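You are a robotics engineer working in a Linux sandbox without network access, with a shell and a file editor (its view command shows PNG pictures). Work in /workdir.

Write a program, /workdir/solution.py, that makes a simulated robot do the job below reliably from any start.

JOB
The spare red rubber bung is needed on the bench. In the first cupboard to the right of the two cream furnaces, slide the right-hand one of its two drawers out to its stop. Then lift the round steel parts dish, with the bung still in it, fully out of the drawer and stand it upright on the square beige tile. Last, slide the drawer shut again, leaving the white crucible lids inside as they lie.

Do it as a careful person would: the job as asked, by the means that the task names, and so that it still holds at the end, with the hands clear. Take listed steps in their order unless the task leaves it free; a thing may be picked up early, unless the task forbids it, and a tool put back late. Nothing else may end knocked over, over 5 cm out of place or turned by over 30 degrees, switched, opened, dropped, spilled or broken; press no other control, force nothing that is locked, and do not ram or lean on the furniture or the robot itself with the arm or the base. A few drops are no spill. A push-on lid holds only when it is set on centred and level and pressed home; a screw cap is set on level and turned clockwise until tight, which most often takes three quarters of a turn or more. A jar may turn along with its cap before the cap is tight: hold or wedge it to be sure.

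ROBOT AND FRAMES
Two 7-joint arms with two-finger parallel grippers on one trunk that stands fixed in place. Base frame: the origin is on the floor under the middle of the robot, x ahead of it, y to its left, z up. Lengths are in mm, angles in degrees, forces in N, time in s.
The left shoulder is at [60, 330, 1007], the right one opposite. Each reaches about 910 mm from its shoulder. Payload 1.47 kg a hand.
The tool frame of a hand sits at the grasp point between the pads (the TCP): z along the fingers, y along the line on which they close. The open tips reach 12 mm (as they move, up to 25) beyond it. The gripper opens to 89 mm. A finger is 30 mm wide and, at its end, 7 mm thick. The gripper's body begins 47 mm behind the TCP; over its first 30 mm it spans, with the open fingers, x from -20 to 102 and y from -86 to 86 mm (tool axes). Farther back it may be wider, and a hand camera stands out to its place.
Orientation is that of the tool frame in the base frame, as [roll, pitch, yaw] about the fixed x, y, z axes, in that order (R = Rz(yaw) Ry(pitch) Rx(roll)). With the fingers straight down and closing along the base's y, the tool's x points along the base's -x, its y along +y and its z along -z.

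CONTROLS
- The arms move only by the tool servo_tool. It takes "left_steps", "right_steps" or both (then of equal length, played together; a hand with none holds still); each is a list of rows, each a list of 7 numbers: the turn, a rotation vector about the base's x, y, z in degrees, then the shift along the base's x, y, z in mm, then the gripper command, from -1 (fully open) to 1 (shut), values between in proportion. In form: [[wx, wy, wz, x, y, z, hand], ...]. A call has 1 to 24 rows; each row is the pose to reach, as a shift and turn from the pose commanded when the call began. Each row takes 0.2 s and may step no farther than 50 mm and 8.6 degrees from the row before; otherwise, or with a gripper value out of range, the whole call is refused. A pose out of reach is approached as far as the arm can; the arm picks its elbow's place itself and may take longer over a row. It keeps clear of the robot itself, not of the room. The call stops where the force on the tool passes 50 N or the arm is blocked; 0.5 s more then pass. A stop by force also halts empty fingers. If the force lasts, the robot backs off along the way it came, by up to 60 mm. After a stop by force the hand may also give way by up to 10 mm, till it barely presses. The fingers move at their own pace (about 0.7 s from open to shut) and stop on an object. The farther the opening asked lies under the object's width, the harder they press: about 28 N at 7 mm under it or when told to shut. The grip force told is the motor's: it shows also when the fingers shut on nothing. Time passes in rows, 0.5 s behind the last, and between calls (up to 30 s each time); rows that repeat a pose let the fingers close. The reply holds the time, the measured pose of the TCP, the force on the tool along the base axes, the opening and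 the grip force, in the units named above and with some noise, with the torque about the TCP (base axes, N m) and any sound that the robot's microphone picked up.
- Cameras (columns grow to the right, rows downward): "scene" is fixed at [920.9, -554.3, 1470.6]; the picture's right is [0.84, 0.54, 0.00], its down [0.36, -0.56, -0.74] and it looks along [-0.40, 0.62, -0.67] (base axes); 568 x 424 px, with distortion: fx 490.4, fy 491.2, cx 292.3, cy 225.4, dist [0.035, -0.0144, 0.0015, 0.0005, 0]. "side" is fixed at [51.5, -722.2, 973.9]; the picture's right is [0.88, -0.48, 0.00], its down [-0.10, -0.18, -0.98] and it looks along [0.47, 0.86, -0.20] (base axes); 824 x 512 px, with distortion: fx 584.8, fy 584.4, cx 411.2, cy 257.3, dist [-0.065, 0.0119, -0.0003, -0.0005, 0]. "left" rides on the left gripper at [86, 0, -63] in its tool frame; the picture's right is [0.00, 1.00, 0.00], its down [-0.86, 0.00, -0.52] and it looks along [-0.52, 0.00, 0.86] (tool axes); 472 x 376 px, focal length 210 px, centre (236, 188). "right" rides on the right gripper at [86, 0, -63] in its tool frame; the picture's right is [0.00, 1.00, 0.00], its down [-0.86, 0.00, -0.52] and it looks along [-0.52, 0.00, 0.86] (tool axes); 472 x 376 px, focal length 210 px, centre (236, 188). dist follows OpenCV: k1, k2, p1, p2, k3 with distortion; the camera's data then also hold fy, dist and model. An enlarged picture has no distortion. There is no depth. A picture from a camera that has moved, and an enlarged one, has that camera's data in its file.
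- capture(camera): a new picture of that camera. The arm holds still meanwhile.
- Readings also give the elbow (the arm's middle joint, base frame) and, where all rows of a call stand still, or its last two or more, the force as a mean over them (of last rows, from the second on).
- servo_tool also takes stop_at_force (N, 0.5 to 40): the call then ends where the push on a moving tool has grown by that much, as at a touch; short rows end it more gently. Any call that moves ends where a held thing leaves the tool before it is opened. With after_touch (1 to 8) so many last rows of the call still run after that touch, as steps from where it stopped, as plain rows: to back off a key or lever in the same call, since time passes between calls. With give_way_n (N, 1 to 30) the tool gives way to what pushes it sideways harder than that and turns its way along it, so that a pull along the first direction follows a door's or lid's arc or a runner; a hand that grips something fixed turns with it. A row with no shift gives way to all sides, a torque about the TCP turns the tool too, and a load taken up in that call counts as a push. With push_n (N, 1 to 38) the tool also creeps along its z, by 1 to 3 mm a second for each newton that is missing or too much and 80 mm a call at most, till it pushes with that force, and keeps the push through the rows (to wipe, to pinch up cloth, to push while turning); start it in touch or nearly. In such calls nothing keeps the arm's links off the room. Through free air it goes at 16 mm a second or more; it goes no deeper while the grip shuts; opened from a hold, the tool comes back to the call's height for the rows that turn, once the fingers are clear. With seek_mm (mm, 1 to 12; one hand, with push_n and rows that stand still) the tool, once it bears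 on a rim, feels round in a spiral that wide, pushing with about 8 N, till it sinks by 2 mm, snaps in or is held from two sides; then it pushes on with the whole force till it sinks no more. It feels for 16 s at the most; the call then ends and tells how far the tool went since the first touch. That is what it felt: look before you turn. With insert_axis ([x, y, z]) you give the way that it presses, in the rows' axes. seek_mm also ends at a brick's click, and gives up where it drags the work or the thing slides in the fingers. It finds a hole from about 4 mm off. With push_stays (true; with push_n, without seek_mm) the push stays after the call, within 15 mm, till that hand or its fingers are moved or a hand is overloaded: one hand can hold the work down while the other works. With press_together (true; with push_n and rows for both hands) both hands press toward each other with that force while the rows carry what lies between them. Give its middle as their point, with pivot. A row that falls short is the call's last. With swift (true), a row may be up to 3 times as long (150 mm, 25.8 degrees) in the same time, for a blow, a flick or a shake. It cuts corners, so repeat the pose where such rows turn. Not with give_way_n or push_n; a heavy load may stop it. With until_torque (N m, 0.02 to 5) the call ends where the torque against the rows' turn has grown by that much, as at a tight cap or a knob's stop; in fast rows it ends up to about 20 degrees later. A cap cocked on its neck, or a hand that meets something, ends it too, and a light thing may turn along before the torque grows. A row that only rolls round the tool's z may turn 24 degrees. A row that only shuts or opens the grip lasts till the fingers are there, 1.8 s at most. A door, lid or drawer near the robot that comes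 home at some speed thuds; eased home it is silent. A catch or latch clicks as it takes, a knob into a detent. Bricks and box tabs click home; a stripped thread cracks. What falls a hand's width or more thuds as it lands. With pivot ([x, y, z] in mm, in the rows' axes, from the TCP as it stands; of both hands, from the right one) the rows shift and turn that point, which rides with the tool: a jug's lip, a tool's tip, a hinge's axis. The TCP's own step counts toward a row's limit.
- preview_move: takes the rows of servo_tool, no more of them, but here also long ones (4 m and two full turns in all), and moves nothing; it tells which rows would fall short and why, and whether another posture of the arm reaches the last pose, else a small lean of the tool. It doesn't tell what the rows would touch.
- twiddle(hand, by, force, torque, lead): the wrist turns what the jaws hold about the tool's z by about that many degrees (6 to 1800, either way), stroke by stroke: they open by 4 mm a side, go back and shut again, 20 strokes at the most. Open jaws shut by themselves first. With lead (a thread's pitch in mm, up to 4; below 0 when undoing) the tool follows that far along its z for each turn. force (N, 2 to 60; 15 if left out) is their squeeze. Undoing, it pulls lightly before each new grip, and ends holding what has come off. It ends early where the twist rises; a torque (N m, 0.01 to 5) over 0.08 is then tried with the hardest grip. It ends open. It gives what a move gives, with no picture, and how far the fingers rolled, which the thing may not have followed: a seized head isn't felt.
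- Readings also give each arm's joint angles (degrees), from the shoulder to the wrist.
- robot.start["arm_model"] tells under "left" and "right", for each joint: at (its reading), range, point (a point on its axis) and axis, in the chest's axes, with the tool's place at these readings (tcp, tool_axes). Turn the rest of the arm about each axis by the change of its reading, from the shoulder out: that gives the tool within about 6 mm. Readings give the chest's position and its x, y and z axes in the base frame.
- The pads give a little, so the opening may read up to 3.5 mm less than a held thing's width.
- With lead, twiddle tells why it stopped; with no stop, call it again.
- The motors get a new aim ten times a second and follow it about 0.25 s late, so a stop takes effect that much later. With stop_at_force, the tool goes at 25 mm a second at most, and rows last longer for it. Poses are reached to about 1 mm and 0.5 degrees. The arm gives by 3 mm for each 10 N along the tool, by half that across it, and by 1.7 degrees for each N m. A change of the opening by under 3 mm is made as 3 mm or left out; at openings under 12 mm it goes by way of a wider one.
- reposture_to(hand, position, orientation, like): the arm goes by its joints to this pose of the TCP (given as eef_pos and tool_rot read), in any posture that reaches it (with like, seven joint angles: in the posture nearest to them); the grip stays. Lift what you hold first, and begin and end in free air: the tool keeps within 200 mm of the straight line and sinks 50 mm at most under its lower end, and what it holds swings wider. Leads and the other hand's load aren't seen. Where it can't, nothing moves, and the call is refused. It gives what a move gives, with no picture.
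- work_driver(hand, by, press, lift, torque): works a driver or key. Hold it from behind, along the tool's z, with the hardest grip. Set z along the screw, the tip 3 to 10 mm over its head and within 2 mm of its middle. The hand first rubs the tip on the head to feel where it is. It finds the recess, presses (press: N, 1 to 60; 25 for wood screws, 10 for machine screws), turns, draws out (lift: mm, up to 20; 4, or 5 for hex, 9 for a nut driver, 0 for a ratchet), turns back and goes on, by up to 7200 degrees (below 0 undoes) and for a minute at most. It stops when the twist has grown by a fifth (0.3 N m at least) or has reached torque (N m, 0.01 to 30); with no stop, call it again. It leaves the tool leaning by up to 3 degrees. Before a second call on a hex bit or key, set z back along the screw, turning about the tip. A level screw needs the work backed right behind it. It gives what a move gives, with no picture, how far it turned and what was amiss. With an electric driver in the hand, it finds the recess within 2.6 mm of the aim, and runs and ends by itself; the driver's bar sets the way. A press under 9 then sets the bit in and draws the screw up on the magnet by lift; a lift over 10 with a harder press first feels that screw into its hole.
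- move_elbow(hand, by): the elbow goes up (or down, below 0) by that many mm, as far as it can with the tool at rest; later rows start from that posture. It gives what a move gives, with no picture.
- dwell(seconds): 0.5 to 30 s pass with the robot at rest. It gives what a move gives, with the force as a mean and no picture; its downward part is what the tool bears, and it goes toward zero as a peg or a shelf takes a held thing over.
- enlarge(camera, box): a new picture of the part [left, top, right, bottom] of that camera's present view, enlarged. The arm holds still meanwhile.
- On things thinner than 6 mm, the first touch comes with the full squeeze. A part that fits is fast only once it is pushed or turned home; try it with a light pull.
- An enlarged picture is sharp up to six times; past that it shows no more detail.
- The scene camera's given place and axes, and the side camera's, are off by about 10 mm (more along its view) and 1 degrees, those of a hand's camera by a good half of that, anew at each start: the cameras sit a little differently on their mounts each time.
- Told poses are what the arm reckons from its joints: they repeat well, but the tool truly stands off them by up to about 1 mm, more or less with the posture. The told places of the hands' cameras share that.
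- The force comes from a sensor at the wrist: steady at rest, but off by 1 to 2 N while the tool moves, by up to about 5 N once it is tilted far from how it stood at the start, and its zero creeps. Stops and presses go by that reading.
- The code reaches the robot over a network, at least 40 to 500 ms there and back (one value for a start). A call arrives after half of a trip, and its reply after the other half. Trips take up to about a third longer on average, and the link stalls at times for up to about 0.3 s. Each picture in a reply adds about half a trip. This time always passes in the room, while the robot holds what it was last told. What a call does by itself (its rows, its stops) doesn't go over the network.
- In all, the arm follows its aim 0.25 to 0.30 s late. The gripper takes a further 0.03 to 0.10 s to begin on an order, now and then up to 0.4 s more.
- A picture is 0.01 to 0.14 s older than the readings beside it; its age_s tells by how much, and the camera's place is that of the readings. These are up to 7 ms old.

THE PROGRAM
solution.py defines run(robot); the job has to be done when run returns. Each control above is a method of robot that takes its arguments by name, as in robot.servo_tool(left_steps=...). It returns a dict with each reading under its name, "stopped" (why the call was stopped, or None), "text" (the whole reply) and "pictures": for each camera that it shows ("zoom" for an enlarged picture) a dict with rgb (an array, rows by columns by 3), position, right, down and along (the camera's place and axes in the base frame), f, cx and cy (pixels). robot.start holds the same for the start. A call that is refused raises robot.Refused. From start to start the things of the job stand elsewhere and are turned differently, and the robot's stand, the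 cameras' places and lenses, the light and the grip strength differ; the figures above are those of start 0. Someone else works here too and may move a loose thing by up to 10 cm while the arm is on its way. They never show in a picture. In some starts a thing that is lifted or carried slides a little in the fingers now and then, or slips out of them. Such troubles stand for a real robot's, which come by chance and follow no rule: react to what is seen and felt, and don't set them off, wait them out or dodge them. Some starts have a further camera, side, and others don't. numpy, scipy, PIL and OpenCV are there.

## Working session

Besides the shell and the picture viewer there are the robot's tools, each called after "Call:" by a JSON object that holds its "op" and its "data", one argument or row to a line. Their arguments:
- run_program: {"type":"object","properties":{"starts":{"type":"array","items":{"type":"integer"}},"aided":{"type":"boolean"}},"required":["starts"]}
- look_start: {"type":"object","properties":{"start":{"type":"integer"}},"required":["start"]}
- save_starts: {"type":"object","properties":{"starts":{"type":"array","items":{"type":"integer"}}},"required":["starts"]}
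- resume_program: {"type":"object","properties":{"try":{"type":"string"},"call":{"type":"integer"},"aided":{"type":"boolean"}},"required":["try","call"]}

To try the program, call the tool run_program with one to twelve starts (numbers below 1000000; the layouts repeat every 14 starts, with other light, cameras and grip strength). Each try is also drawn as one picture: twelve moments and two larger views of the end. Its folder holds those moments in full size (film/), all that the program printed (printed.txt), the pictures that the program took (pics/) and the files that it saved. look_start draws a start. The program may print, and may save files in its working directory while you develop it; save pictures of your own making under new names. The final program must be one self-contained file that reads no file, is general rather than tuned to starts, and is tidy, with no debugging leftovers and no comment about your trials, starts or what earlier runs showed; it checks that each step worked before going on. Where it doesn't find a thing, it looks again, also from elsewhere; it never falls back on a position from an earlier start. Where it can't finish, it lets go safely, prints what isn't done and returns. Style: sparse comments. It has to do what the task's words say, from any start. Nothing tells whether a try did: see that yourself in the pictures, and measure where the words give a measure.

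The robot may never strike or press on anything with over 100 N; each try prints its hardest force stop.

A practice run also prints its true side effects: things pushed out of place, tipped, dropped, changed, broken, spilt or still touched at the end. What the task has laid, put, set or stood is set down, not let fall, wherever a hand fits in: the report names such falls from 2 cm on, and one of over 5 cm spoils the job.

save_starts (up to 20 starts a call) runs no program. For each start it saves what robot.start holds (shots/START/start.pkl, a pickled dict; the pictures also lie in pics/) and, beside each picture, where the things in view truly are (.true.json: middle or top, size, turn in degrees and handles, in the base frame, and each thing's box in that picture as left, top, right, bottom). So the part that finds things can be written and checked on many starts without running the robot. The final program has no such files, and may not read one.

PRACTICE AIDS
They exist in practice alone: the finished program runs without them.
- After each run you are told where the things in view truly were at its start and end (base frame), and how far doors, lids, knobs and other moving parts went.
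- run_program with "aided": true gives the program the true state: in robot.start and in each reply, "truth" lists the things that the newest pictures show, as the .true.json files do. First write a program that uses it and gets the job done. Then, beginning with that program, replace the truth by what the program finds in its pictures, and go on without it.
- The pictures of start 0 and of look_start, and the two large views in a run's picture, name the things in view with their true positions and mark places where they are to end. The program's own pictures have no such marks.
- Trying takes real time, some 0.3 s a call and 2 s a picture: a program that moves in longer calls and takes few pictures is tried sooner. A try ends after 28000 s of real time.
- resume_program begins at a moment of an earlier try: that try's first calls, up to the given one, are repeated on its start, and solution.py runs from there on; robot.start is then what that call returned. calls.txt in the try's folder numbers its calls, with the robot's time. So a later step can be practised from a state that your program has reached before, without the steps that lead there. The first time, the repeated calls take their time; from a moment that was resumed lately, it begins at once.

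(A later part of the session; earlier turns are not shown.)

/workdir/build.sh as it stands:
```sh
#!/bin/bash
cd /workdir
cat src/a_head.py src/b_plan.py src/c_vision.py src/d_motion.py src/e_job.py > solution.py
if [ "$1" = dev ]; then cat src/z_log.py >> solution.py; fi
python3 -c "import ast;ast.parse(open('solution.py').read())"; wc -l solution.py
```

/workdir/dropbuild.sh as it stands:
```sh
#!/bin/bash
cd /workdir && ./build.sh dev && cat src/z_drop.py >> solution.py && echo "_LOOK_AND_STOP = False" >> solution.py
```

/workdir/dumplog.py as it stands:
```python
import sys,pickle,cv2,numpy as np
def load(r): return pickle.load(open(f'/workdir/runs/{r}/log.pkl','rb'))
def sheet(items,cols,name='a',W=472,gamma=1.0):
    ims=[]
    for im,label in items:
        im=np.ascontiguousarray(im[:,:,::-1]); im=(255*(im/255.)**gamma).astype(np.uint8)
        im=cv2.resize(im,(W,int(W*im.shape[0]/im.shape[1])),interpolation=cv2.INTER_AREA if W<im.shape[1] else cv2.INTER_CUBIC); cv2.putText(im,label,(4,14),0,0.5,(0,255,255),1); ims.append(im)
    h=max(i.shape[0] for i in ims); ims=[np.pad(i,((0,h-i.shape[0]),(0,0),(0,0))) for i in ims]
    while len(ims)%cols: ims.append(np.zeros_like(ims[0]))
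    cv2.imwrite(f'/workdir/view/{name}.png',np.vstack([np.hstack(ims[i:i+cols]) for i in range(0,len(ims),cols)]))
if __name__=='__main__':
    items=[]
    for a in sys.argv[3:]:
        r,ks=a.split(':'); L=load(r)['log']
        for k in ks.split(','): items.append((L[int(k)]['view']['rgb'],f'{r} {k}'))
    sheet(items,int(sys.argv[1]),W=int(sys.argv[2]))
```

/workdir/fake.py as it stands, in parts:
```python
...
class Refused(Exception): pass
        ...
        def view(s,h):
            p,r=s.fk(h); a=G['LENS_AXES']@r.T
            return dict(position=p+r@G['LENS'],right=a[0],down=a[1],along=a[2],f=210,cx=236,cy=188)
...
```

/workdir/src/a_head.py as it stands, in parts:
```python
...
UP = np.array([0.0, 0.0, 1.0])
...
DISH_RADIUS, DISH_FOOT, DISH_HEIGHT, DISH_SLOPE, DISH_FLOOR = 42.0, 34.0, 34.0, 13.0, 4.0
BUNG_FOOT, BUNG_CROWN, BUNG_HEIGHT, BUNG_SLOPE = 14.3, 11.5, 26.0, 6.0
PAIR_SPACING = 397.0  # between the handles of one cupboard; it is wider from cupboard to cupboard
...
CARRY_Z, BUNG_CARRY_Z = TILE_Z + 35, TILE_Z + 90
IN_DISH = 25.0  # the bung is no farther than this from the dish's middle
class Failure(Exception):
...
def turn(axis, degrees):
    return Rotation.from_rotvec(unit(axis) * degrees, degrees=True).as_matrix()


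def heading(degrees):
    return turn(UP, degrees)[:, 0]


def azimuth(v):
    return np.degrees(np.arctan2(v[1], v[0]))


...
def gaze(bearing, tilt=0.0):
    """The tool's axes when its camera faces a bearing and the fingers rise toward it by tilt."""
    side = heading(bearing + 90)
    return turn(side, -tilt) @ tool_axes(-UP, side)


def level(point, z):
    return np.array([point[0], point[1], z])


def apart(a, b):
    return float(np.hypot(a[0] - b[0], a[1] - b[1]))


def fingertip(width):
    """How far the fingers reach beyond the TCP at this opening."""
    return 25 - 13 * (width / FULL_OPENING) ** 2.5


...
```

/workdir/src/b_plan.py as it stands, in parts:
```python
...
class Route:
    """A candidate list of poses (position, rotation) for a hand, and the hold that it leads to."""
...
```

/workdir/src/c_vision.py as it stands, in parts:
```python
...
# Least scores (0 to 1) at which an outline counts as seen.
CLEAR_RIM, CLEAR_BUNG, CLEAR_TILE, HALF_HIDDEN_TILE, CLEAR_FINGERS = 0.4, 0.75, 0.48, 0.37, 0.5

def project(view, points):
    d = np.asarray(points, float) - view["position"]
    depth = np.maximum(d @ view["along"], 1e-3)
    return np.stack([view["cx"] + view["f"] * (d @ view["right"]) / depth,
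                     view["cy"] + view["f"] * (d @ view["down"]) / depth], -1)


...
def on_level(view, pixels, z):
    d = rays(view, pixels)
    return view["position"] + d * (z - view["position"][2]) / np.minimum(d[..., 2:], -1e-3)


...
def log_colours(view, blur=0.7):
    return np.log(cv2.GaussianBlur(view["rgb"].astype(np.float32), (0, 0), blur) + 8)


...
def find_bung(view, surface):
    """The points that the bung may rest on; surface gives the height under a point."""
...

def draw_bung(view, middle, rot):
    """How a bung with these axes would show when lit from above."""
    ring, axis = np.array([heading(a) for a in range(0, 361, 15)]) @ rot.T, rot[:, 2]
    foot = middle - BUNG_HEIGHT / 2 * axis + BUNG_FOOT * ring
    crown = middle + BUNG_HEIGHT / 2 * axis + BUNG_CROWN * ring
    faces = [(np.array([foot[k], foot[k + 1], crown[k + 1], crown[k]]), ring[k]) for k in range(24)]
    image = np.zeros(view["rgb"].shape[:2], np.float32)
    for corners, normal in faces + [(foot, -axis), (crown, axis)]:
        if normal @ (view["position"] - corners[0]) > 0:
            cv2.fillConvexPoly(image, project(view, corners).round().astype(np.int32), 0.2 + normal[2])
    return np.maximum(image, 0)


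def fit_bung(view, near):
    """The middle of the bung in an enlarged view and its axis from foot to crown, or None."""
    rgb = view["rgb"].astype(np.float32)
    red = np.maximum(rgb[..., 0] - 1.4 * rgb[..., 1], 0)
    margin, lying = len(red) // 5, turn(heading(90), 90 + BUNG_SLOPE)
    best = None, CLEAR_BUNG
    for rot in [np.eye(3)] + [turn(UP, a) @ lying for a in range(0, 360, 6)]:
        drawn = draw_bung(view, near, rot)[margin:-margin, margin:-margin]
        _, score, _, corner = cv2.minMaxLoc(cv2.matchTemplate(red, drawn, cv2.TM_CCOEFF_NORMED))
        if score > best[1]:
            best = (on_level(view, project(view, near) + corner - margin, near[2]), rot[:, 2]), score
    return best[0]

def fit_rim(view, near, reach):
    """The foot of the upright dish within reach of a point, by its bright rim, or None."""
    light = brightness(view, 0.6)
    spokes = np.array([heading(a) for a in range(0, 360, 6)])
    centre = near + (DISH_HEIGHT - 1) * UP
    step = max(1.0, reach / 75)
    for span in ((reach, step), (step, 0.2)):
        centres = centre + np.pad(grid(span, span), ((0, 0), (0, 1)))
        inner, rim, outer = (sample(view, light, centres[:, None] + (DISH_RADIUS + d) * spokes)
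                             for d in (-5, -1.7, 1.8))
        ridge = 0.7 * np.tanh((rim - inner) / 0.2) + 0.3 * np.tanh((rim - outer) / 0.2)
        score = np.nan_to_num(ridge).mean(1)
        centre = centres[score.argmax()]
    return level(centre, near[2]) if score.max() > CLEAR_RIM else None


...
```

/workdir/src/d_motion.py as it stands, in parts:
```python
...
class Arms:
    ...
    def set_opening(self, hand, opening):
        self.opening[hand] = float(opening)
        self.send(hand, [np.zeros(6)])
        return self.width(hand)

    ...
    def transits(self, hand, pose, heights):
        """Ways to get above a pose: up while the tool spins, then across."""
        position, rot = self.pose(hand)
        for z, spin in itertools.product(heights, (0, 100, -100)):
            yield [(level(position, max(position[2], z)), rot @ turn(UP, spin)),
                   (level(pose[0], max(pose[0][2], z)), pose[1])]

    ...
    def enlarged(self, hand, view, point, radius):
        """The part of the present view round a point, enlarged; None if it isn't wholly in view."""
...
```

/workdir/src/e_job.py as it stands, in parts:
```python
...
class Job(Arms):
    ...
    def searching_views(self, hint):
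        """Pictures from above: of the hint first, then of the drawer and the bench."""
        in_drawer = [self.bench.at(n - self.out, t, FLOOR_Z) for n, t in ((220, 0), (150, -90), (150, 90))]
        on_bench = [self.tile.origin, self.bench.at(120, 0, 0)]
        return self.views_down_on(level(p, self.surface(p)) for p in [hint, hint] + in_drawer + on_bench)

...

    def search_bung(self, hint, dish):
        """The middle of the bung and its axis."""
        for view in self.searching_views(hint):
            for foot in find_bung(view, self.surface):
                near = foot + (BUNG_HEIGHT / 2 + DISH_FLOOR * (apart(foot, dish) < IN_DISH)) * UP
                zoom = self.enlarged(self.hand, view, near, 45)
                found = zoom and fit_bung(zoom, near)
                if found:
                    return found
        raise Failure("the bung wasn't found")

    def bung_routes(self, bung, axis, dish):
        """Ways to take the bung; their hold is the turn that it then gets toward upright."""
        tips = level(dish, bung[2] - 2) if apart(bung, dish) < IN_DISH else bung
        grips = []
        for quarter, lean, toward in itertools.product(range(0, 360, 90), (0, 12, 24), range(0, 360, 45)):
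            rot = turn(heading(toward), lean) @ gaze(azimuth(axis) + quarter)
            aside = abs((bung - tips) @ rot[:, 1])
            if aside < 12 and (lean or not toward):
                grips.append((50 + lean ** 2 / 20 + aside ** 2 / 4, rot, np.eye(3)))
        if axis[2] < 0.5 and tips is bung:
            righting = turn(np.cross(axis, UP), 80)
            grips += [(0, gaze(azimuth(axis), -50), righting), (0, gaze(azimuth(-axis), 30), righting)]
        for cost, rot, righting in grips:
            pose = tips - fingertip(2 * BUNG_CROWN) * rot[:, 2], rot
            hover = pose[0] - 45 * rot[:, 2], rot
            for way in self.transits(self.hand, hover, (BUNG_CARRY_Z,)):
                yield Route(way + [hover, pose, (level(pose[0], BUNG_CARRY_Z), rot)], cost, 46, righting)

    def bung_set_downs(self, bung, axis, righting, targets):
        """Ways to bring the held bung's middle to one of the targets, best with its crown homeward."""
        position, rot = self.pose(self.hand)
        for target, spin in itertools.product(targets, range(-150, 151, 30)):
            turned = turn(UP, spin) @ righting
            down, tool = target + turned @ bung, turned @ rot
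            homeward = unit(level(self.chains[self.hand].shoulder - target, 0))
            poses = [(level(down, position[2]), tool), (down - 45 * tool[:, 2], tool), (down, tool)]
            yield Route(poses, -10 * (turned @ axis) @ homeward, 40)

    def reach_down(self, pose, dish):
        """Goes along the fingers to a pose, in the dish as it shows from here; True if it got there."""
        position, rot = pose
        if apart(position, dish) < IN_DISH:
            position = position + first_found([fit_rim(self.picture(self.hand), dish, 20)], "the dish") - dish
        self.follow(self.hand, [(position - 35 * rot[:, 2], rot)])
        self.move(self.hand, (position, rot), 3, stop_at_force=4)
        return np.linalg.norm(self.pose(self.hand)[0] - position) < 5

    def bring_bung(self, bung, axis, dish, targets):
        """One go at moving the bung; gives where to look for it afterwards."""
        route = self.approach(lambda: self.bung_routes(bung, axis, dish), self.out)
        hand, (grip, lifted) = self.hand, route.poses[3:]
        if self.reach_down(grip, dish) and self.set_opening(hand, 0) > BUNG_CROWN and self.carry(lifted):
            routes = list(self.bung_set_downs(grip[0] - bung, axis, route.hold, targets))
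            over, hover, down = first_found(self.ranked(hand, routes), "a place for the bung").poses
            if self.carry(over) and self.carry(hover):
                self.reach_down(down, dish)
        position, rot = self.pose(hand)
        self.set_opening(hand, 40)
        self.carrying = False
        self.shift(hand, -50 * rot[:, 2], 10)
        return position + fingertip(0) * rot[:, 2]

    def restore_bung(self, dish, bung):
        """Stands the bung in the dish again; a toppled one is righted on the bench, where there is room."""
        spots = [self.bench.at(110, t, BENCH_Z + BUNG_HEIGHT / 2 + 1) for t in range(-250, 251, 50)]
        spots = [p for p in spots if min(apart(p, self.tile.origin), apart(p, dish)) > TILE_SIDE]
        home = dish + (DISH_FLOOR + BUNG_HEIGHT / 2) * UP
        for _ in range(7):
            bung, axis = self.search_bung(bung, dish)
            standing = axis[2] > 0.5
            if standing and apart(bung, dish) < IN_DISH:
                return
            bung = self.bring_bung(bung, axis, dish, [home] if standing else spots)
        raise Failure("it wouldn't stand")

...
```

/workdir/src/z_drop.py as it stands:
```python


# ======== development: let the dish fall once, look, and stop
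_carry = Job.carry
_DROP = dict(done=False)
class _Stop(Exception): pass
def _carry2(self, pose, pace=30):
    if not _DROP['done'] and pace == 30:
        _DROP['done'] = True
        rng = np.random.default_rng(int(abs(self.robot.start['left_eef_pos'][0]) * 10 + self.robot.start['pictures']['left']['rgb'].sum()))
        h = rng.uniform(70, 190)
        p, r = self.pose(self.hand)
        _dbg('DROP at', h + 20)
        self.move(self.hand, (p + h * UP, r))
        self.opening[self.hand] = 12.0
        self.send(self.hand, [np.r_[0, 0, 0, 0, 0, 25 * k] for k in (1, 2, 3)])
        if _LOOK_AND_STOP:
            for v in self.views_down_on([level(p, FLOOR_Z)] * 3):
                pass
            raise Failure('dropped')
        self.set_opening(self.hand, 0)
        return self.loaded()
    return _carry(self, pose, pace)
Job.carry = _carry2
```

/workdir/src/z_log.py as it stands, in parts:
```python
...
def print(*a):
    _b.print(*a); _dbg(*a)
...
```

```bash
cd /workdir && cat > short.sh <<'E'
#!/bin/bash
# the recovery part of a log, without plain moves
sed -n '/DROP/,$p' /workdir/runs/$1/debug.txt | grep -E "PIC|fit_bung|None|bung_routes|approach [0-9]{2}|bring_bung|stop': [34]|Not done|heard|blocked" | sed -E "s/ lens \[[^]]*\] [0-9.]+//; s/\('tile'[^)]*\),? ?//; s/ q \[[^]]*\]//; s/\['view_from', 'views_down_on', //; s/the force on the tool changed/TOUCH/" | cut -c1-150
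E
chmod +x short.sh; ./short.sh 018_start5 | head -48; python3 - <<'E'
from dumplog import *
items=[]
for r in ('018_start1','018_start5'):
    for k,e in enumerate(load(r)['log']):
        if e.get('zoom'): items.append((e['zoom']['rgb'],f'{r[4:]} {k}')); sh=e['zoom']['rgb'].shape
print(sh); sheet(items,4,W=240)
E
```

```text
  83.7 l 3  [473.9, 7.5, 803.9] F [0.0, 0.1, -0.1] w 12.0 0.0  ['heard:thud'] ['heard: thud']
  PIC 5 'search_dish'] [('dish', [484.0, 17.0, 554.0], 0), ('bung', [481.0, 32.0, 554.0], 97)]
  PIC 6 'search_bung'] [('dish', [484.0, 17.0, 554.0], 0), ('bung', [481.0, 32.0, 554.0], 97)]
    SEE fit_bung ([479.7   30.21 554.  ], [-0.31  0.95 -0.1 ])
  PLAN left approach 102 -> 66 52
  PIC 7 ['reach_down', 'bring_bung', 'restore_bung'] [('dish', [484.0, 17.0, 554.0], 0), ('bung', [481.0, 32.0, 554.0], 97)]
  106.7 l 12 {'stop': 4} [483.0, 17.9, 582.2] F [-0.1, -0.2, -0.3] w 45.3 0.2 TOUCH   
  PIC 8 'search_bung'] [('dish', [484.0, 17.0, 554.0], 0), ('bung', [477.0, 31.0, 554.0], 96)]
    SEE fit_bung ([476.71  32.24 554.  ], [-0.21  0.97 -0.1 ])
  PLAN left approach 102 -> 54 51
  PIC 9 ['reach_down', 'bring_bung', 'restore_bung'] [('dish', [484.0, 17.0, 554.0], 0), ('bung', [477.0, 31.0, 554.0], 96)]
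  123.5 l 12 {'stop': 4} [483.7, 17.3, 581.5] F [-0.1, 0.2, -0.4] w 45.3 0.0 TOUCH   
  PLAN left bring_bung 55 -> 23 -7
  138.6 l 12 {'stop': 4} [753.7, 302.5, 828.3] F [0.3, 0.1, 0.8] w 26.4 28.0 TOUCH   
  PIC 10 'search_bung'] [('dish', [488.0, 16.0, 554.0], 0), ('bung', [743.0, 311.0, 800.0], 96)]
    SEE fit_bung ([741.19 311.18 801.  ], [-0.67  0.74 -0.1 ])
  PLAN left approach 210 -> 56 0
  152.8 l 13 {'stop': 4} [733.5, 319.8, 821.7] F [0.1, -0.2, 0.3] w 46.5 0.1   
  PLAN left bring_bung 55 -> 15 3
  165.9 l 12 {'stop': 4} [721.8, 211.2, 819.4] F [0.2, -0.4, 0.6] w 24.9 27.9 TOUCH   
  PIC 11 'search_bung'] [('dish', [488.0, 16.0, 554.0], 0), ('bung', [736.0, 213.0, 801.0], 0)]
    SEE fit_bung ([733.91 214.5  801.  ], [ 0.86 -0.5  -0.1 ])
  PLAN left approach 210 -> 50 50
  180.8 l 12 {'stop': 4} [733.9, 214.5, 825.7] F [0.0, 0.0, 0.2] w 45.9 0.1   
  PLAN left bring_bung 55 -> 18 -10
  194.5 l 12 {'stop': 4} [739.7, 264.9, 827.6] F [-0.1, -0.1, 0.0] w 23.1 27.7   
  PIC 12 'search_bung'] [('bung', [737.0, 265.0, 801.0], 0)]
    SEE fit_bung ([733.62 263.22 801.  ], [ 0.86  0.5  -0.1 ])
  PLAN left approach 210 -> 60 50
  211.9 l 12 {'stop': 4} [734.2, 263.1, 824.8] F [-0.1, -0.1, 0.2] w 45.9 0.0   
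  PLAN left bring_bung 55 -> 18 -10
  224.6 l 12 {'stop': 4} [739.2, 316.3, 826.8] F [0.0, -0.2, 0.1] w 24.9 27.6   
  PIC 13 'search_bung'] [('bung', [736.0, 316.0, 801.0], 0)]
    SEE fit_bung ([733.95 313.22 801.  ], [ 0.5   0.86 -0.1 ])
  PLAN left approach 210 -> 54 50
  240.8 l 12 {'stop': 4} [733.7, 313.3, 825.2] F [-0.1, 0.1, 0.1] w 45.6 0.3   
  PLAN left bring_bung 55 -> 21 -10
  252.8 l 13 {'stop': 4} [738.4, 315.2, 826.2] F [0.2, 0.0, -0.1] w 22.8 28.0   
  PIC 14 'search_bung'] [('bung', [736.0, 316.0, 801.0], 0)]
    SEE fit_bung ([732.55 312.78 801.  ], [ 0.5   0.86 -0.1 ])
  PLAN left approach 210 -> 54 50
  267.5 l 12 {'stop': 4} [732.8, 313.1, 824.8] F [0.0, -0.1, 0.0] w 45.9 0.0   
  PLAN left bring_bung 55 -> 21 -10
  279.5 l 13 {'stop': 4} [739.1, 314.0, 825.5] F [0.0, 0.1, -0.1] w 24.9 27.9   
Not done: standing the fallen bung up in the dish again (it wouldn't stand).
  PIC 15 'search_dish'] [('dish', [488.0, 16.0, 554.0], 0), ('bung', [736.0, 315.0, 801.0], 0)]
    SEE find_dish None
  PIC 16 'search_dish'] [('dish', [488.0, 16.0, 554.0], 0), ]
(376, 472, 3)
```

View /workdir/view/a.png

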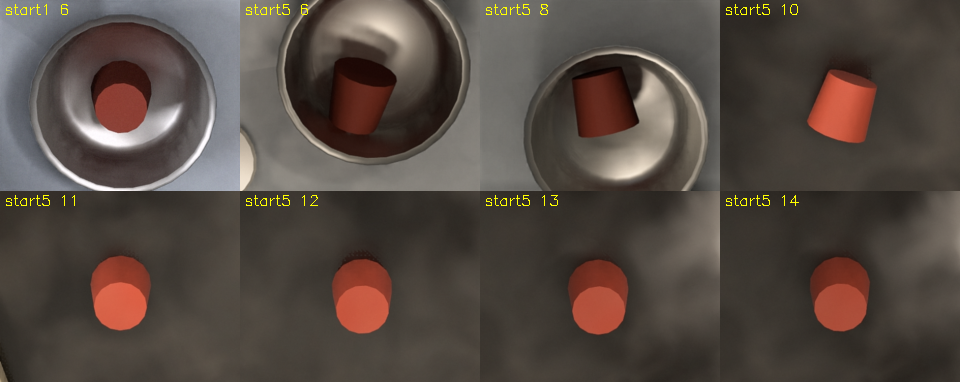

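```bash
cd /workdir && python3 - <<'E'
p='src/c_vision.py'
s=open(p).read()
a=s.index('def draw_bung('); b=s.index('def fit_rim(')
s=s[:a]+'''def draw_bung(view, middle, rot):
    """The outline of a bung with these axes, and that of the end which faces the camera."""
    ring, axis = np.array([heading(a) for a in range(0, 360, 15)]) @ rot.T, rot[:, 2]
    ends = [project(view, middle + k * BUNG_HEIGHT / 2 * axis + radius * ring).round().astype(np.int32)
            for k, radius in ((-1, BUNG_FOOT), (1, BUNG_CROWN))]
    lines = [cv2.convexHull(np.vstack(ends)), ends[int(axis @ (view["position"] - middle) > 0)]]
    return cv2.polylines(np.zeros(view["rgb"].shape[:2], np.float32), lines, True, 1.0)


def fit_bung(view, near):
    """The middle of the bung in an enlarged view and its axis from foot to crown, or None."""
    edges = cv2.Canny((log_colours(view, 2.0) * 45).astype(np.uint8), 8, 16)
    closeness = np.exp(-ndimage.distance_transform_edt(edges == 0) ** 2 / 12).astype(np.float32)
    margin, lying = len(edges) // 6, turn(heading(90), 90 + BUNG_SLOPE)
    best = None, CLEAR_BUNG
    for rot in [np.eye(3)] + [turn(UP, a) @ lying for a in range(0, 360, 4)]:
        drawn = draw_bung(view, near, rot)[margin:-margin, margin:-margin]
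        _, score, _, corner = cv2.minMaxLoc(cv2.matchTemplate(closeness, drawn / drawn.sum(), cv2.TM_CCORR))
        if score > best[1]:
            best = (on_level(view, project(view, near) + corner - margin, near[2]), rot[:, 2]), score
    return best[0]


'''+s[b:]
s=s.replace("= 0.4, 0.75, 0.48","= 0.4, 0.6, 0.48")
open(p,'w').write(s)
E
sed -i 's/= 14.3, 11.5, 26.0, 6.0/= 14.8, 11.8, 26.0, 6.5/' src/a_head.py; ./build.sh
cat > tb3.py <<'E'
import glob,sys,numpy as np,cv2,time
from dumplog import load,sheet
from scipy import ndimage
import solution as S
items=[]
for d in sorted(sum((glob.glob(f'runs/{r}_start*') for r in sys.argv[1:]),[])):
    for k,e in enumerate(load(d[5:])['log']):
        v=e.get('zoom')
        if not v: continue
        near=e['near']; b=[x for x in e['truth'] or [] if x['name']=='rubber bung']
        edges=cv2.Canny((S.log_colours(v,2.0)*45).astype(np.uint8),8,16)
        cl=np.exp(-ndimage.distance_transform_edt(edges==0)**2/12).astype(np.float32)
        m=len(edges)//6; ly=S.turn(S.heading(90),96.5); sc=[]
        for rot in [np.eye(3)]+[S.turn(S.UP,a)@ly for a in range(0,360,4)]:
            dr=S.draw_bung(v,near,rot)[m:-m,m:-m]; sc.append(cv2.matchTemplate(cl,dr/dr.sum(),cv2.TM_CCORR).max())
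        sc=np.array(sc); j=sc[1:].argmax(); rev=max(sc[1+(j+45+q)%90] for q in range(-5,6))
        t=time.time(); r=S.fit_bung(v,near); t=time.time()-t
        print(d[5:],k,'tilt',b[0]['tilt'] if b else '?','up %.2f ly %.2f@%d rev %.2f'%(sc[0],sc[1+j],4*j,rev),'err %.1f'%S.apart(r[0],b[0]['centre']) if r and b else None)
        im=v['rgb'].copy(); im[edges>0]=(0,255,0)
        if r:
            rot=np.eye(3) if r[1][2]>.5 else S.turn(S.UP,S.azimuth(r[1]))@ly
            im[S.draw_bung(v,r[0],rot)>0]=(255,255,0)
        items.append((im,f'{d[9:]} {k}'))
print(t); sheet(items,min(6,len(items)),W=220)
E
python3 tb3.py 018
```

```text
1181 solution.py
018_start1 6 tilt 0 up 0.93 ly 0.51@200 rev 0.44 err 2.5
018_start5 6 tilt 97 up 0.47 ly 0.90@108 rev 0.48 err 2.1
018_start5 8 tilt 96 up 0.55 ly 0.90@104 rev 0.53 err 1.3
018_start5 10 tilt 96 up 0.43 ly 0.93@132 rev 0.43 err 1.3
018_start5 11 tilt 0 up 0.90 ly 0.53@328 rev 0.39 err 1.0
018_start5 12 tilt 0 up 0.89 ly 0.57@32 rev 0.42 err 2.0
018_start5 13 tilt 0 up 0.89 ly 0.56@64 rev 0.39 err 1.9
018_start5 14 tilt 0 up 0.91 ly 0.55@64 rev 0.41 err 3.2
0.32798242568969727
```

```bash
cd /workdir && python3 - <<'E'
p='src/e_job.py'
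s=open(p).read()
def rep(old,new):
    global s
    assert s.count(old)==1,(s.count(old),old)
    s=s.replace(old,new)
a=s.index('    def search_bung('); b=s.index('    def bung_set_downs(')
s=s[:a]+'''    def search_bung(self, hint, dish):
        """The middle of the bung, its axis, and the foot of the dish."""
        for view in self.searching_views(hint):
            rim = fit_rim(view, dish, 20)
            dish = dish if rim is None else rim
            for foot in find_bung(view, self.surface):
                near = foot + (BUNG_HEIGHT / 2 + DISH_FLOOR * (apart(foot, dish) < IN_DISH)) * UP
                zoom = self.enlarged(self.hand, view, near, 45)
                found = zoom and fit_bung(zoom, near)
                if found:
                    return *found, dish
        raise Failure("the bung wasn't found")

    def bung_routes(self, bung, axis, dish):
        """Ways to take the bung by its flanks or ends; their hold is its turn toward upright."""
        in_dish = apart(bung, dish) < IN_DISH
        inward = level(dish - bung, 0) * in_dish  # the fingers keep off the wall as far as they can
        grips = []
        for quarter, lean, toward in itertools.product(range(0, 360, 90), (0, 12, 24), range(0, 360, 45)):
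            if lean or not toward:
                along = heading(azimuth(axis) + quarter)
                cost = 50 + lean ** 2 / 20 + np.cross(along, inward)[2] ** 2 / 4
                rot = turn(heading(toward), lean) @ gaze(azimuth(along))
                grips.append((cost, bung + along * (along @ inward), rot, np.eye(3)))
        if axis[2] < 0.5 and not in_dish:
            righting = turn(np.cross(axis, UP), 80)
            grips += [(0, bung, gaze(azimuth(k * axis), tilt), righting) for k, tilt in ((1, -50), (-1, 30))]
        for cost, tips, rot, righting in grips:
            position = tips - fingertip(2 * BUNG_FOOT) * rot[:, 2]
            poses = [(p, rot) for p in (position - 45 * rot[:, 2], position, level(position, BUNG_CARRY_Z))]
            for way in self.transits(self.hand, poses[0], (BUNG_CARRY_Z,)):
                yield Route(way + poses, cost, 36 if in_dish else 46, righting)

'''+s[b:]
rep('''            yield Route(poses, -10 * (turned @ axis) @ homeward, 40)''','''            yield Route(poses, -10 * (turned @ axis) @ homeward, 36)''')
rep('''    def bung_set_downs(self, bung, axis, righting, targets):''','''    def bung_set_downs(self, offset, axis, righting, targets):''')
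rep('''target + turned @ bung, turned @ rot''','''target + turned @ offset, turned @ rot''')
rep('''- position) < 5

    def bring_bung''','''- position) < 7

    def bring_bung''')
rep('''        self.set_opening(hand, 40)
''','''        self.set_opening(hand, 36)
''')
rep('''        home = dish + (DISH_FLOOR + BUNG_HEIGHT / 2) * UP
        for _ in range(7):
            bung, axis = self.search_bung(bung, dish)
            standing = axis[2] > 0.5
''','''        for _ in range(7):
            bung, axis, dish = self.search_bung(bung, dish)
            standing, home = axis[2] > 0.5, dish + (DISH_FLOOR + BUNG_HEIGHT / 2) * UP
''')
open(p,'w').write(s)
E
./dropbuild.sh
```

```text
1238 solution.py
```

Call:
{"op": "run_program", "data": {
  "starts": [0,2,3,4,5,8,9,13],
  "aided": true
}}

```text
start 0: the program ran to its end; ended at 279 s after 165 calls; force stops 0; side effects: bung tipped; bung was pushed out of place; weighing dish was dropped, not set down; steel weighing dish was let fall 8 cm into its place; picture: runs/019_start0/film.png
truly, at the start (base frame, mm): right furnace right drawer middle [785.0, 169.0, 576.0], slid to 0.0 (shut 0.0, open 360.0); cooling tile middle [810.0, 414.0, 794.0], turned 13.0 degrees; right furnace latch middle [236.0, 545.0, 1066.0], turned to -0.0 degrees (shut 0.0, open 120.0); spare thermocouple middle [616.0, 622.0, 792.0], turned 35.0 degrees
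truly, at the end (base frame, mm): right furnace right drawer middle [531.0, -85.0, 576.0], slid to 360.0 (shut 0.0, open 360.0); steel weighing dish middle [577.0, -189.0, 554.0], turned 18.0 degrees; cooling tile middle [810.0, 414.0, 794.0], turned 13.0 degrees; rubber bung middle [658.0, 182.0, 800.0], turned -96.0 degrees
truly, parts that move: right furnace right drawer slides from 0 (shut) to 360 (open) mm: 0 at the start, 0 to 360 on the way, 360 at the end; right furnace latch turns from 0 (shut) to 120 (open) degrees: -0 at the start, -0 to -0 on the way, -0 at the end; right furnace cupboard right door turns from 0 (shut) to 105 (open) degrees: 0 at the start, 0 to 0 on the way, 0 at the end; right furnace left drawer slides from 0 (shut) to 360 (open) mm: 0 at the start, 0 to 0 on the way, 0 at the end
Not done: standing the fallen bung up in the dish again (it wouldn't stand).
Not done: standing the dish on the tile, shutting the drawer, drawing the hand back (the dish wasn't found upright with the bung in it).

start 2: the program ran to its end; ended at 200 s after 108 calls; force stops 0; side effects: bung tipped; bung was pushed out of place; picture: runs/019_start2/film.png
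truly, at the start (base frame, mm): right furnace right drawer middle [785.0, 169.0, 576.0], slid to 0.0 (shut 0.0, open 360.0); cooling tile middle [866.0, 369.0, 794.0], turned 114.0 degrees; right furnace latch middle [236.0, 545.0, 1066.0], turned to -0.0 degrees (shut 0.0, open 120.0)
truly, at the end (base frame, mm): right furnace right drawer middle [785.0, 169.0, 576.0], slid to -0.0 (shut 0.0, open 360.0); steel weighing dish middle [868.0, 370.0, 817.0], turned 104.0 degrees; cooling tile middle [866.0, 369.0, 794.0], turned 114.0 degrees; right furnace latch middle [236.0, 545.0, 1066.0], turned to -0.0 degrees (shut 0.0, open 120.0); spare thermocouple middle [616.0, 622.0, 792.0], turned 35.0 degrees; right furnace door middle [133.0, 710.0, 1073.0], turned to 0.0 degrees (shut 0.0, open 110.0)
truly, parts that move: right furnace right drawer slides from 0 (shut) to 360 (open) mm: 0 at the start, 0 to 360 on the way, -0 at the end; right furnace latch turns from 0 (shut) to 120 (open) degrees: -0 at the start, -0 to -0 on the way, -0 at the end; right furnace cupboard right door turns from 0 (shut) to 105 (open) degrees: 0 at the start, 0 to 0 on the way, 0 at the end; right furnace left drawer slides from 0 (shut) to 360 (open) mm: 0 at the start, 0 to 0 on the way, 0 at the end; right furnace door turns from 0 (shut) to 110 (open) degrees: 0 at the start, 0 to 0 on the way, 0 at the end
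Not done: standing the fallen bung up in the dish again (the bung wasn't found).
The dish stands on the tile with the bung in it, and the drawer is shut.

start 3: the program ran to its end; ended at 325 s after 143 calls; force stops 0; side effects: none; picture: runs/019_start3/film.png
truly, at the start (base frame, mm): right furnace right drawer middle [609.0, 629.0, 576.0], slid to 0.0 (shut 0.0, open 360.0); cooling tile middle [614.0, 768.0, 794.0], turned -111.0 degrees
truly, at the end (base frame, mm): right furnace right drawer middle [609.0, 629.0, 576.0], slid to -0.0 (shut 0.0, open 360.0); steel weighing dish middle [613.0, 770.0, 817.0], turned 175.0 degrees; cooling tile middle [614.0, 768.0, 794.0], turned -111.0 degrees; right furnace latch middle [59.0, 1004.0, 1066.0], turned to -0.0 degrees (shut 0.0, open 120.0)
truly, parts that move: right furnace right drawer slides from 0 (shut) to 360 (open) mm: 0 at the start, 0 to 360 on the way, -0 at the end; right furnace cupboard right door turns from 0 (shut) to 105 (open) degrees: 0 at the start, 0 to 0 on the way, 0 at the end; right furnace left drawer slides from 0 (shut) to 360 (open) mm: 0 at the start, 0 to 0 on the way, 0 at the end; right furnace latch turns from 0 (shut) to 120 (open) degrees: -0 at the start, -0 to -0 on the way, -0 at the end
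The dish stands on the tile with the bung in it, and the drawer is shut.

start 4: the program ran to its end; ended at 286 s after 172 calls; force stops 0; side effects: bung tipped; picture: runs/019_start4/film.png
truly, at the start (base frame, mm): right furnace right drawer middle [785.0, 169.0, 576.0], slid to 0.0 (shut 0.0, open 360.0); cooling tile middle [919.0, 337.0, 794.0], turned 40.0 degrees; right furnace latch middle [236.0, 545.0, 1066.0], turned to -0.0 degrees (shut 0.0, open 120.0)
truly, at the end (base frame, mm): right furnace right drawer middle [785.0, 169.0, 576.0], slid to -0.0 (shut 0.0, open 360.0); steel weighing dish middle [917.0, 341.0, 817.0], turned 177.0 degrees; cooling tile middle [919.0, 337.0, 794.0], turned 40.0 degrees; right furnace latch middle [236.0, 545.0, 1066.0], turned to -0.0 degrees (shut 0.0, open 120.0); spare thermocouple middle [616.0, 622.0, 792.0], turned 35.0 degrees; right furnace door middle [133.0, 710.0, 1073.0], turned to 0.0 degrees (shut 0.0, open 110.0)
truly, parts that move: right furnace right drawer slides from 0 (shut) to 360 (open) mm: 0 at the start, 0 to 360 on the way, -0 at the end; right furnace latch turns from 0 (shut) to 120 (open) degrees: -0 at the start, -0 to -0 on the way, -0 at the end; right furnace cupboard right door turns from 0 (shut) to 105 (open) degrees: 0 at the start, 0 to 0 on the way, 0 at the end; right furnace left drawer slides from 0 (shut) to 360 (open) mm: 0 at the start, 0 to 0 on the way, 0 at the end; right furnace door turns from 0 (shut) to 110 (open) degrees: 0 at the start, 0 to 0 on the way, 0 at the end
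Not done: standing the fallen bung up in the dish again (it wouldn't stand).
The dish stands on the tile with the bung in it, and the drawer is shut.

start 5: the program ran to its end; ended at 185 s after 93 calls; force stops 0; side effects: none; picture: runs/019_start5/film.png
truly, at the start (base frame, mm): right furnace right drawer middle [825.0, 64.0, 576.0], slid to 0.0 (shut 0.0, open 360.0); cooling tile middle [743.0, 56.0, 794.0], turned 162.0 degrees
truly, at the end (base frame, mm): right furnace right drawer middle [825.0, 64.0, 576.0], slid to 0.0 (shut 0.0, open 360.0); steel weighing dish middle [743.0, 52.0, 817.0], turned -22.0 degrees; cooling tile middle [743.0, 56.0, 794.0], turned 162.0 degrees
truly, parts that move: right furnace right drawer slides from 0 (shut) to 360 (open) mm: 0 at the start, 0 to 360 on the way, 0 at the end; right furnace cupboard right door turns from 0 (shut) to 105 (open) degrees: 0 at the start, 0 to 0 on the way, 0 at the end; right furnace left drawer slides from 0 (shut) to 360 (open) mm: 0 at the start, 0 to 0 on the way, 0 at the end
The dish stands on the tile with the bung in it, and the drawer is shut.

start 8: the program ran to its end; ended at 260 s after 149 calls; force stops 0; side effects: bung was pushed out of place; weighing dish was dropped, not set down; steel weighing dish was let fall 12 cm into its place; picture: runs/019_start8/film.png
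truly, at the start (base frame, mm): right furnace right drawer middle [785.0, 169.0, 576.0], slid to 0.0 (shut 0.0, open 360.0); cooling tile middle [875.0, 286.0, 794.0], turned -101.0 degrees; right furnace latch middle [236.0, 545.0, 1066.0], turned to -0.0 degrees (shut 0.0, open 120.0)
truly, at the end (base frame, mm): right furnace right drawer middle [531.0, -85.0, 576.0], slid to 360.0 (shut 0.0, open 360.0); steel weighing dish middle [611.0, -119.0, 554.0], turned 53.0 degrees; cooling tile middle [875.0, 286.0, 794.0], turned -101.0 degrees; rubber bung middle [705.0, 71.0, 801.0], turned -24.0 degrees; crucible lid middle [687.0, 129.0, 543.0], turned 45.0 degrees; crucible lid middle [752.0, 73.0, 543.0], turned -38.0 degrees
truly, parts that move: right furnace right drawer slides from 0 (shut) to 360 (open) mm: 0 at the start, 0 to 360 on the way, 360 at the end; right furnace latch turns from 0 (shut) to 120 (open) degrees: -0 at the start, -0 to -0 on the way, -0 at the end; right furnace cupboard right door turns from 0 (shut) to 105 (open) degrees: 0 at the start, 0 to 0 on the way, 0 at the end; right furnace left drawer slides from 0 (shut) to 360 (open) mm: 0 at the start, 0 to 0 on the way, 0 at the end
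Not done: standing the fallen bung up in the dish again (a place for the bung wasn't found).
Not done: standing the dish on the tile, shutting the drawer, drawing the hand back (the dish wasn't found upright with the bung in it).

start 9: the program ran to its end; ended at 225 s after 106 calls; force stops 0; side effects: bung was pushed out of place; weighing dish was dropped, not set down; steel weighing dish was let fall 15 cm into its place; picture: runs/019_start9/film.png
truly, at the start (base frame, mm): right furnace right drawer middle [785.0, 169.0, 576.0], slid to 0.0 (shut 0.0, open 360.0); cooling tile middle [775.0, 334.0, 794.0], turned 58.0 degrees; right furnace latch middle [236.0, 545.0, 1066.0], turned to -0.0 degrees (shut 0.0, open 120.0)
truly, at the end (base frame, mm): right furnace right drawer middle [531.0, -85.0, 576.0], slid to 360.0 (shut 0.0, open 360.0); steel weighing dish middle [575.0, -156.0, 554.0], turned 63.0 degrees; cooling tile middle [775.0, 334.0, 794.0], turned 58.0 degrees; rubber bung middle [724.0, 108.0, 801.0], turned 23.0 degrees; crucible lid middle [639.0, 81.0, 543.0], turned 45.0 degrees; crucible lid middle [705.0, 26.0, 543.0], turned -39.0 degrees
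truly, parts that move: right furnace right drawer slides from 0 (shut) to 360 (open) mm: 0 at the start, 0 to 360 on the way, 360 at the end; right furnace latch turns from 0 (shut) to 120 (open) degrees: -0 at the start, -0 to -0 on the way, -0 at the end; right furnace cupboard right door turns from 0 (shut) to 105 (open) degrees: 0 at the start, 0 to 0 on the way, 0 at the end; right furnace left drawer slides from 0 (shut) to 360 (open) mm: 0 at the start, 0 to 0 on the way, 0 at the end
Not done: standing the fallen bung up in the dish again (a place for the bung wasn't found).
Not done: standing the dish on the tile, shutting the drawer, drawing the hand back (the dish wasn't found upright with the bung in it).

start 13: the program ran to its end; ended at 215 s after 99 calls; force stops 0; side effects: none; picture: runs/019_start13/film.png
truly, at the start (base frame, mm): right furnace right drawer middle [875.0, 64.0, 576.0], slid to 0.0 (shut 0.0, open 360.0); cooling tile middle [909.0, 185.0, 794.0], turned 36.0 degrees
truly, at the end (base frame, mm): right furnace right drawer middle [875.0, 64.0, 576.0], slid to -0.0 (shut 0.0, open 360.0); steel weighing dish middle [912.0, 185.0, 817.0], turned 59.0 degrees; cooling tile middle [909.0, 185.0, 794.0], turned 36.0 degrees
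truly, parts that move: right furnace right drawer slides from 0 (shut) to 360 (open) mm: 0 at the start, 0 to 360 on the way, -0 at the end; right furnace cupboard right door turns from 0 (shut) to 105 (open) degrees: 0 at the start, 0 to 0 on the way, 0 at the end; right furnace left drawer slides from 0 (shut) to 360 (open) mm: 0 at the start, 0 to 0 on the way, 0 at the end
Not done: standing the fallen bung up in the dish again (the dish wasn't found).
The dish stands on the tile with the bung in it, and the drawer is shut.
```

```bash
cd /workdir && sed -i 's/ | cut -c1-150/ | sed -E "s\/.reach_down., .bring_bung., .restore_bung.\/near\/; s\/\\.0\\b\/\/g; s\/[][(),'"'"']\/\/g; s\/ +\/ \/g" | cut -c1-120/' short.sh; for s in 0 4; do echo "== $s"; ./short.sh 019_start$s | head -27; done; for s in 2 13; do echo "== $s"; ./short.sh 019_start$s | head -14; done;  for s in 8 9; do echo "== $s"; ./short.sh 019_start$s | sed '/Not done/q' | tail -7; done
```

```text
== 0
 PIC 5 search_dish dish 577 -189 554 0 bung 593 -191 553 96
 PIC 6 search_bung dish 577 -189 554 0 bung 593 -191 553 96
 SEE fit_bung 594.32 -191.04 554. 0.17 -0.98 -0.11
 PLAN left approach 204 -> 23 65
 PIC 7 near dish 577 -189 554 0 bung 593 -191 553 96
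 110.2 l 12 {stop: 4} 574.5 -192.2 577.6 F 0.3 -0.2 -0.4 w 35.6 0 
 PLAN left bring_bung 121 -> 62 -10
 124.6 l 12 {stop: 4} 669.2 199.3 825.2 F 0.4 0 0.8 w 25.6 27.5 
 PIC 8 search_bung dish 577 -189 554 0 bung 659 182 800 96
 SEE fit_rim None
 SEE fit_bung 659.15 182.65 801. -0.93 0.34 -0.11
 PLAN left approach 210 -> 77 50
 136.8 l 12 {stop: 4} 659.6 182.3 824.6 F 0.3 -0.2 0.2 w 46.4 0.1 
 PLAN left bring_bung 121 -> 48 -10
 145.6 l 12 {stop: 4} 658.7 182 826.2 F 0.3 -0.1 0.4 w 24.8 27.8 
 PIC 9 search_bung bung 660 181 800 96
 SEE fit_rim None
 SEE fit_bung 659.82 181.59 801. -0.93 0.34 -0.11
 PLAN left approach 210 -> 77 50
 157.5 l 12 {stop: 4} 659.9 181.2 825.3 F -0.2 0 0.1 w 46.4 0 
 PLAN left bring_bung 121 -> 48 -10
 166.3 l 12 {stop: 4} 658.8 182.2 826.9 F 0 0 0 w 24.4 28.4 
 PIC 10 search_bung bung 658 182 800 96
 SEE fit_rim None
 SEE fit_bung 658.4 182.23 801. -0.93 0.34 -0.11
 PLAN left approach 210 -> 77 50
 178.4 l 12 {stop: 4} 658.8 182.6 824.8 F 0 -0.2 0.3 w 46.4 0 
== 4
 78.8 l 3 505.9 -147.8 786.4 F 0 -0.2 -0.5 w 12.4 0 heard:thud thud heard: thud thud
 PIC 5 search_dish dish 491 -153 554 0 bung 476 -156 553 96
 PIC 6 search_bung dish 491 -153 554 0 bung 476 -156 553 96
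 SEE fit_bung 478. -156.74 554. -0.37 0.92 -0.11
 PLAN left approach 204 -> 5 82
 PIC 7 near dish 491 -153 554 0 bung 476 -156 553 96
 101.1 l 12 {stop: 4} 509 -136.5 602.6 F -0.2 0.2 0.7 w 35.9 0.1 TOUCH 
 PIC 8 search_bung dish 492 -156 554 0 bung 478 -159 553 96
 SEE fit_bung 477.23 -159.67 554. -0.37 0.92 -0.11
 PLAN left approach 204 -> 14 81
 PIC 9 near dish 492 -156 554 0 bung 478 -159 553 96
 118.5 l 12 {stop: 4} 509.9 -135.8 602.2 F 0 0 0.1 w 35.6 0 TOUCH 
 PIC 10 search_bung dish 493 -157 554 0 bung 478 -160 553 96
 SEE fit_bung 477.27 -161.65 554. -0.44 0.89 -0.11
 PLAN left approach 204 -> 14 82
 PIC 11 near dish 493 -157 554 0 bung 478 -160 553 96
 135.9 l 12 {stop: 4} 505.9 -140.3 602.2 F 0 0.3 -0.4 w 35.9 0 TOUCH 
 PIC 12 search_bung dish 493 -156 554 0 bung 478 -159 553 96
 SEE fit_bung 477.69 -160.1 554. -0.44 0.89 -0.11
 PLAN left approach 204 -> 14 82
 PIC 13 near dish 493 -156 554 0 bung 478 -159 553 96
 150.6 l 12 {stop: 4} 510.7 -138.7 602 F 0.1 0 1 w 36.5 0.1 TOUCH 
 PIC 14 search_bung dish 494 -157 554 0 bung 480 -161 553 96
 SEE fit_bung 479.28 -162.2 554. -0.5 0.86 -0.11
 PLAN left approach 204 -> 14 82
 PIC 15 near dish 494 -157 554 0 bung 480 -161 553 96
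 165.3 l 13 {stop: 4} 510.6 -138.8 600.4 F -0.5 0.3 -0.6 w 35.6 0 TOUCH 
== 2
 78.6 l 3 598.4 -124.4 847.3 F -0.5 -0.1 1 w 12.4 0 heard:thud heard: thud
 PIC 5 search_dish dish 625 -109 554 0 bung 617 -95 554 180
 PIC 6 search_bung dish 625 -109 554 0 bung 617 -95 554 180
 SEE fit_bung None
 PIC 7 search_bung dish 625 -109 554 0 bung 617 -95 554 180
 SEE fit_bung None
 PIC 8 search_bung dish 625 -109 554 0 bung 617 -95 554 180
 SEE fit_bung None
 PIC 9 search_bung dish 625 -109 554 0 bung 617 -95 554 180
 SEE fit_bung None
 PIC 10 search_bung dish 625 -109 554 0 bung 617 -95 554 180
 SEE fit_bung None
 PIC 11 search_bung dish 625 -109 554 0 
 SEE fit_rim None
== 13
 92.7 l 3 527.5 -19.4 841.9 F 0.2 0.3 -0.4 w 11.5 0 heard:thud heard: thud
 PIC 5 search_dish dish 527 -27 554 0 bung 543 -30 560 54
 PIC 6 search_bung dish 527 -27 554 0 bung 543 -30 560 54
 SEE fit_bung 544.83 -26.65 554. 0.99 -0.07 -0.11
 PLAN left approach 204 -> 62 50
 PIC 7 near dish 527 -27 554 0 bung 543 -30 560 54
 SEE fit_rim None
Not done: standing the fallen bung up in the dish again the dish wasnt found.
 PIC 8 search_dish dish 527 -27 554 0 bung 543 -30 560 54
 PLAN left approach 301 -> 80 45
 PIC 9 take_dish bring_dish move_dish dish 527 -27 554 0 bung 543 -30 560 54
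 129.3 l 9 {stop: 4} 500.4 3.9 576 F 0.1 0.2 -0.3 w 23.7 0 
 PIC 10 aim_at_tile bring_dish move_dish dish 914 189 845 3 bung 910 189 845 3
 145.2 l 24 {stop: 3} 871.2 172.3 845.3 F 0.4 -0.3 0.3 w 6 27 TOUCH 
== 8
 PIC 17 search_bung bung 704 71 801 0
 SEE fit_rim None
 SEE fit_bung 704.76 70.92 801. 0. 0. 1.
 PLAN left approach 204 -> 72 50
 220.7 l 12 {stop: 4} 704.6 71.3 824.3 F 0 0.1 0.3 w 45.5 0 
 PLAN left bring_bung 11 -> 0 
Not done: standing the fallen bung up in the dish again a place for the bung wasnt found.
== 9
 165.3 l 12 {stop: 4} 713.1 97.8 819.7 F 0.2 -0.4 0.5 w 25.2 26.9 TOUCH 
 PIC 9 search_bung dish 575 -156 554 0 bung 723 108 801 0
 SEE fit_bung 724.19 108.82 801. 0. 0. 1.
 PLAN left approach 204 -> 78 50
 181.2 l 12 {stop: 4} 724.4 110.5 826.2 F -0.1 0 0.1 w 46.1 0.1 
 PLAN left bring_bung 11 -> 0 
Not done: standing the fallen bung up in the dish again a place for the bung wasnt found.
```

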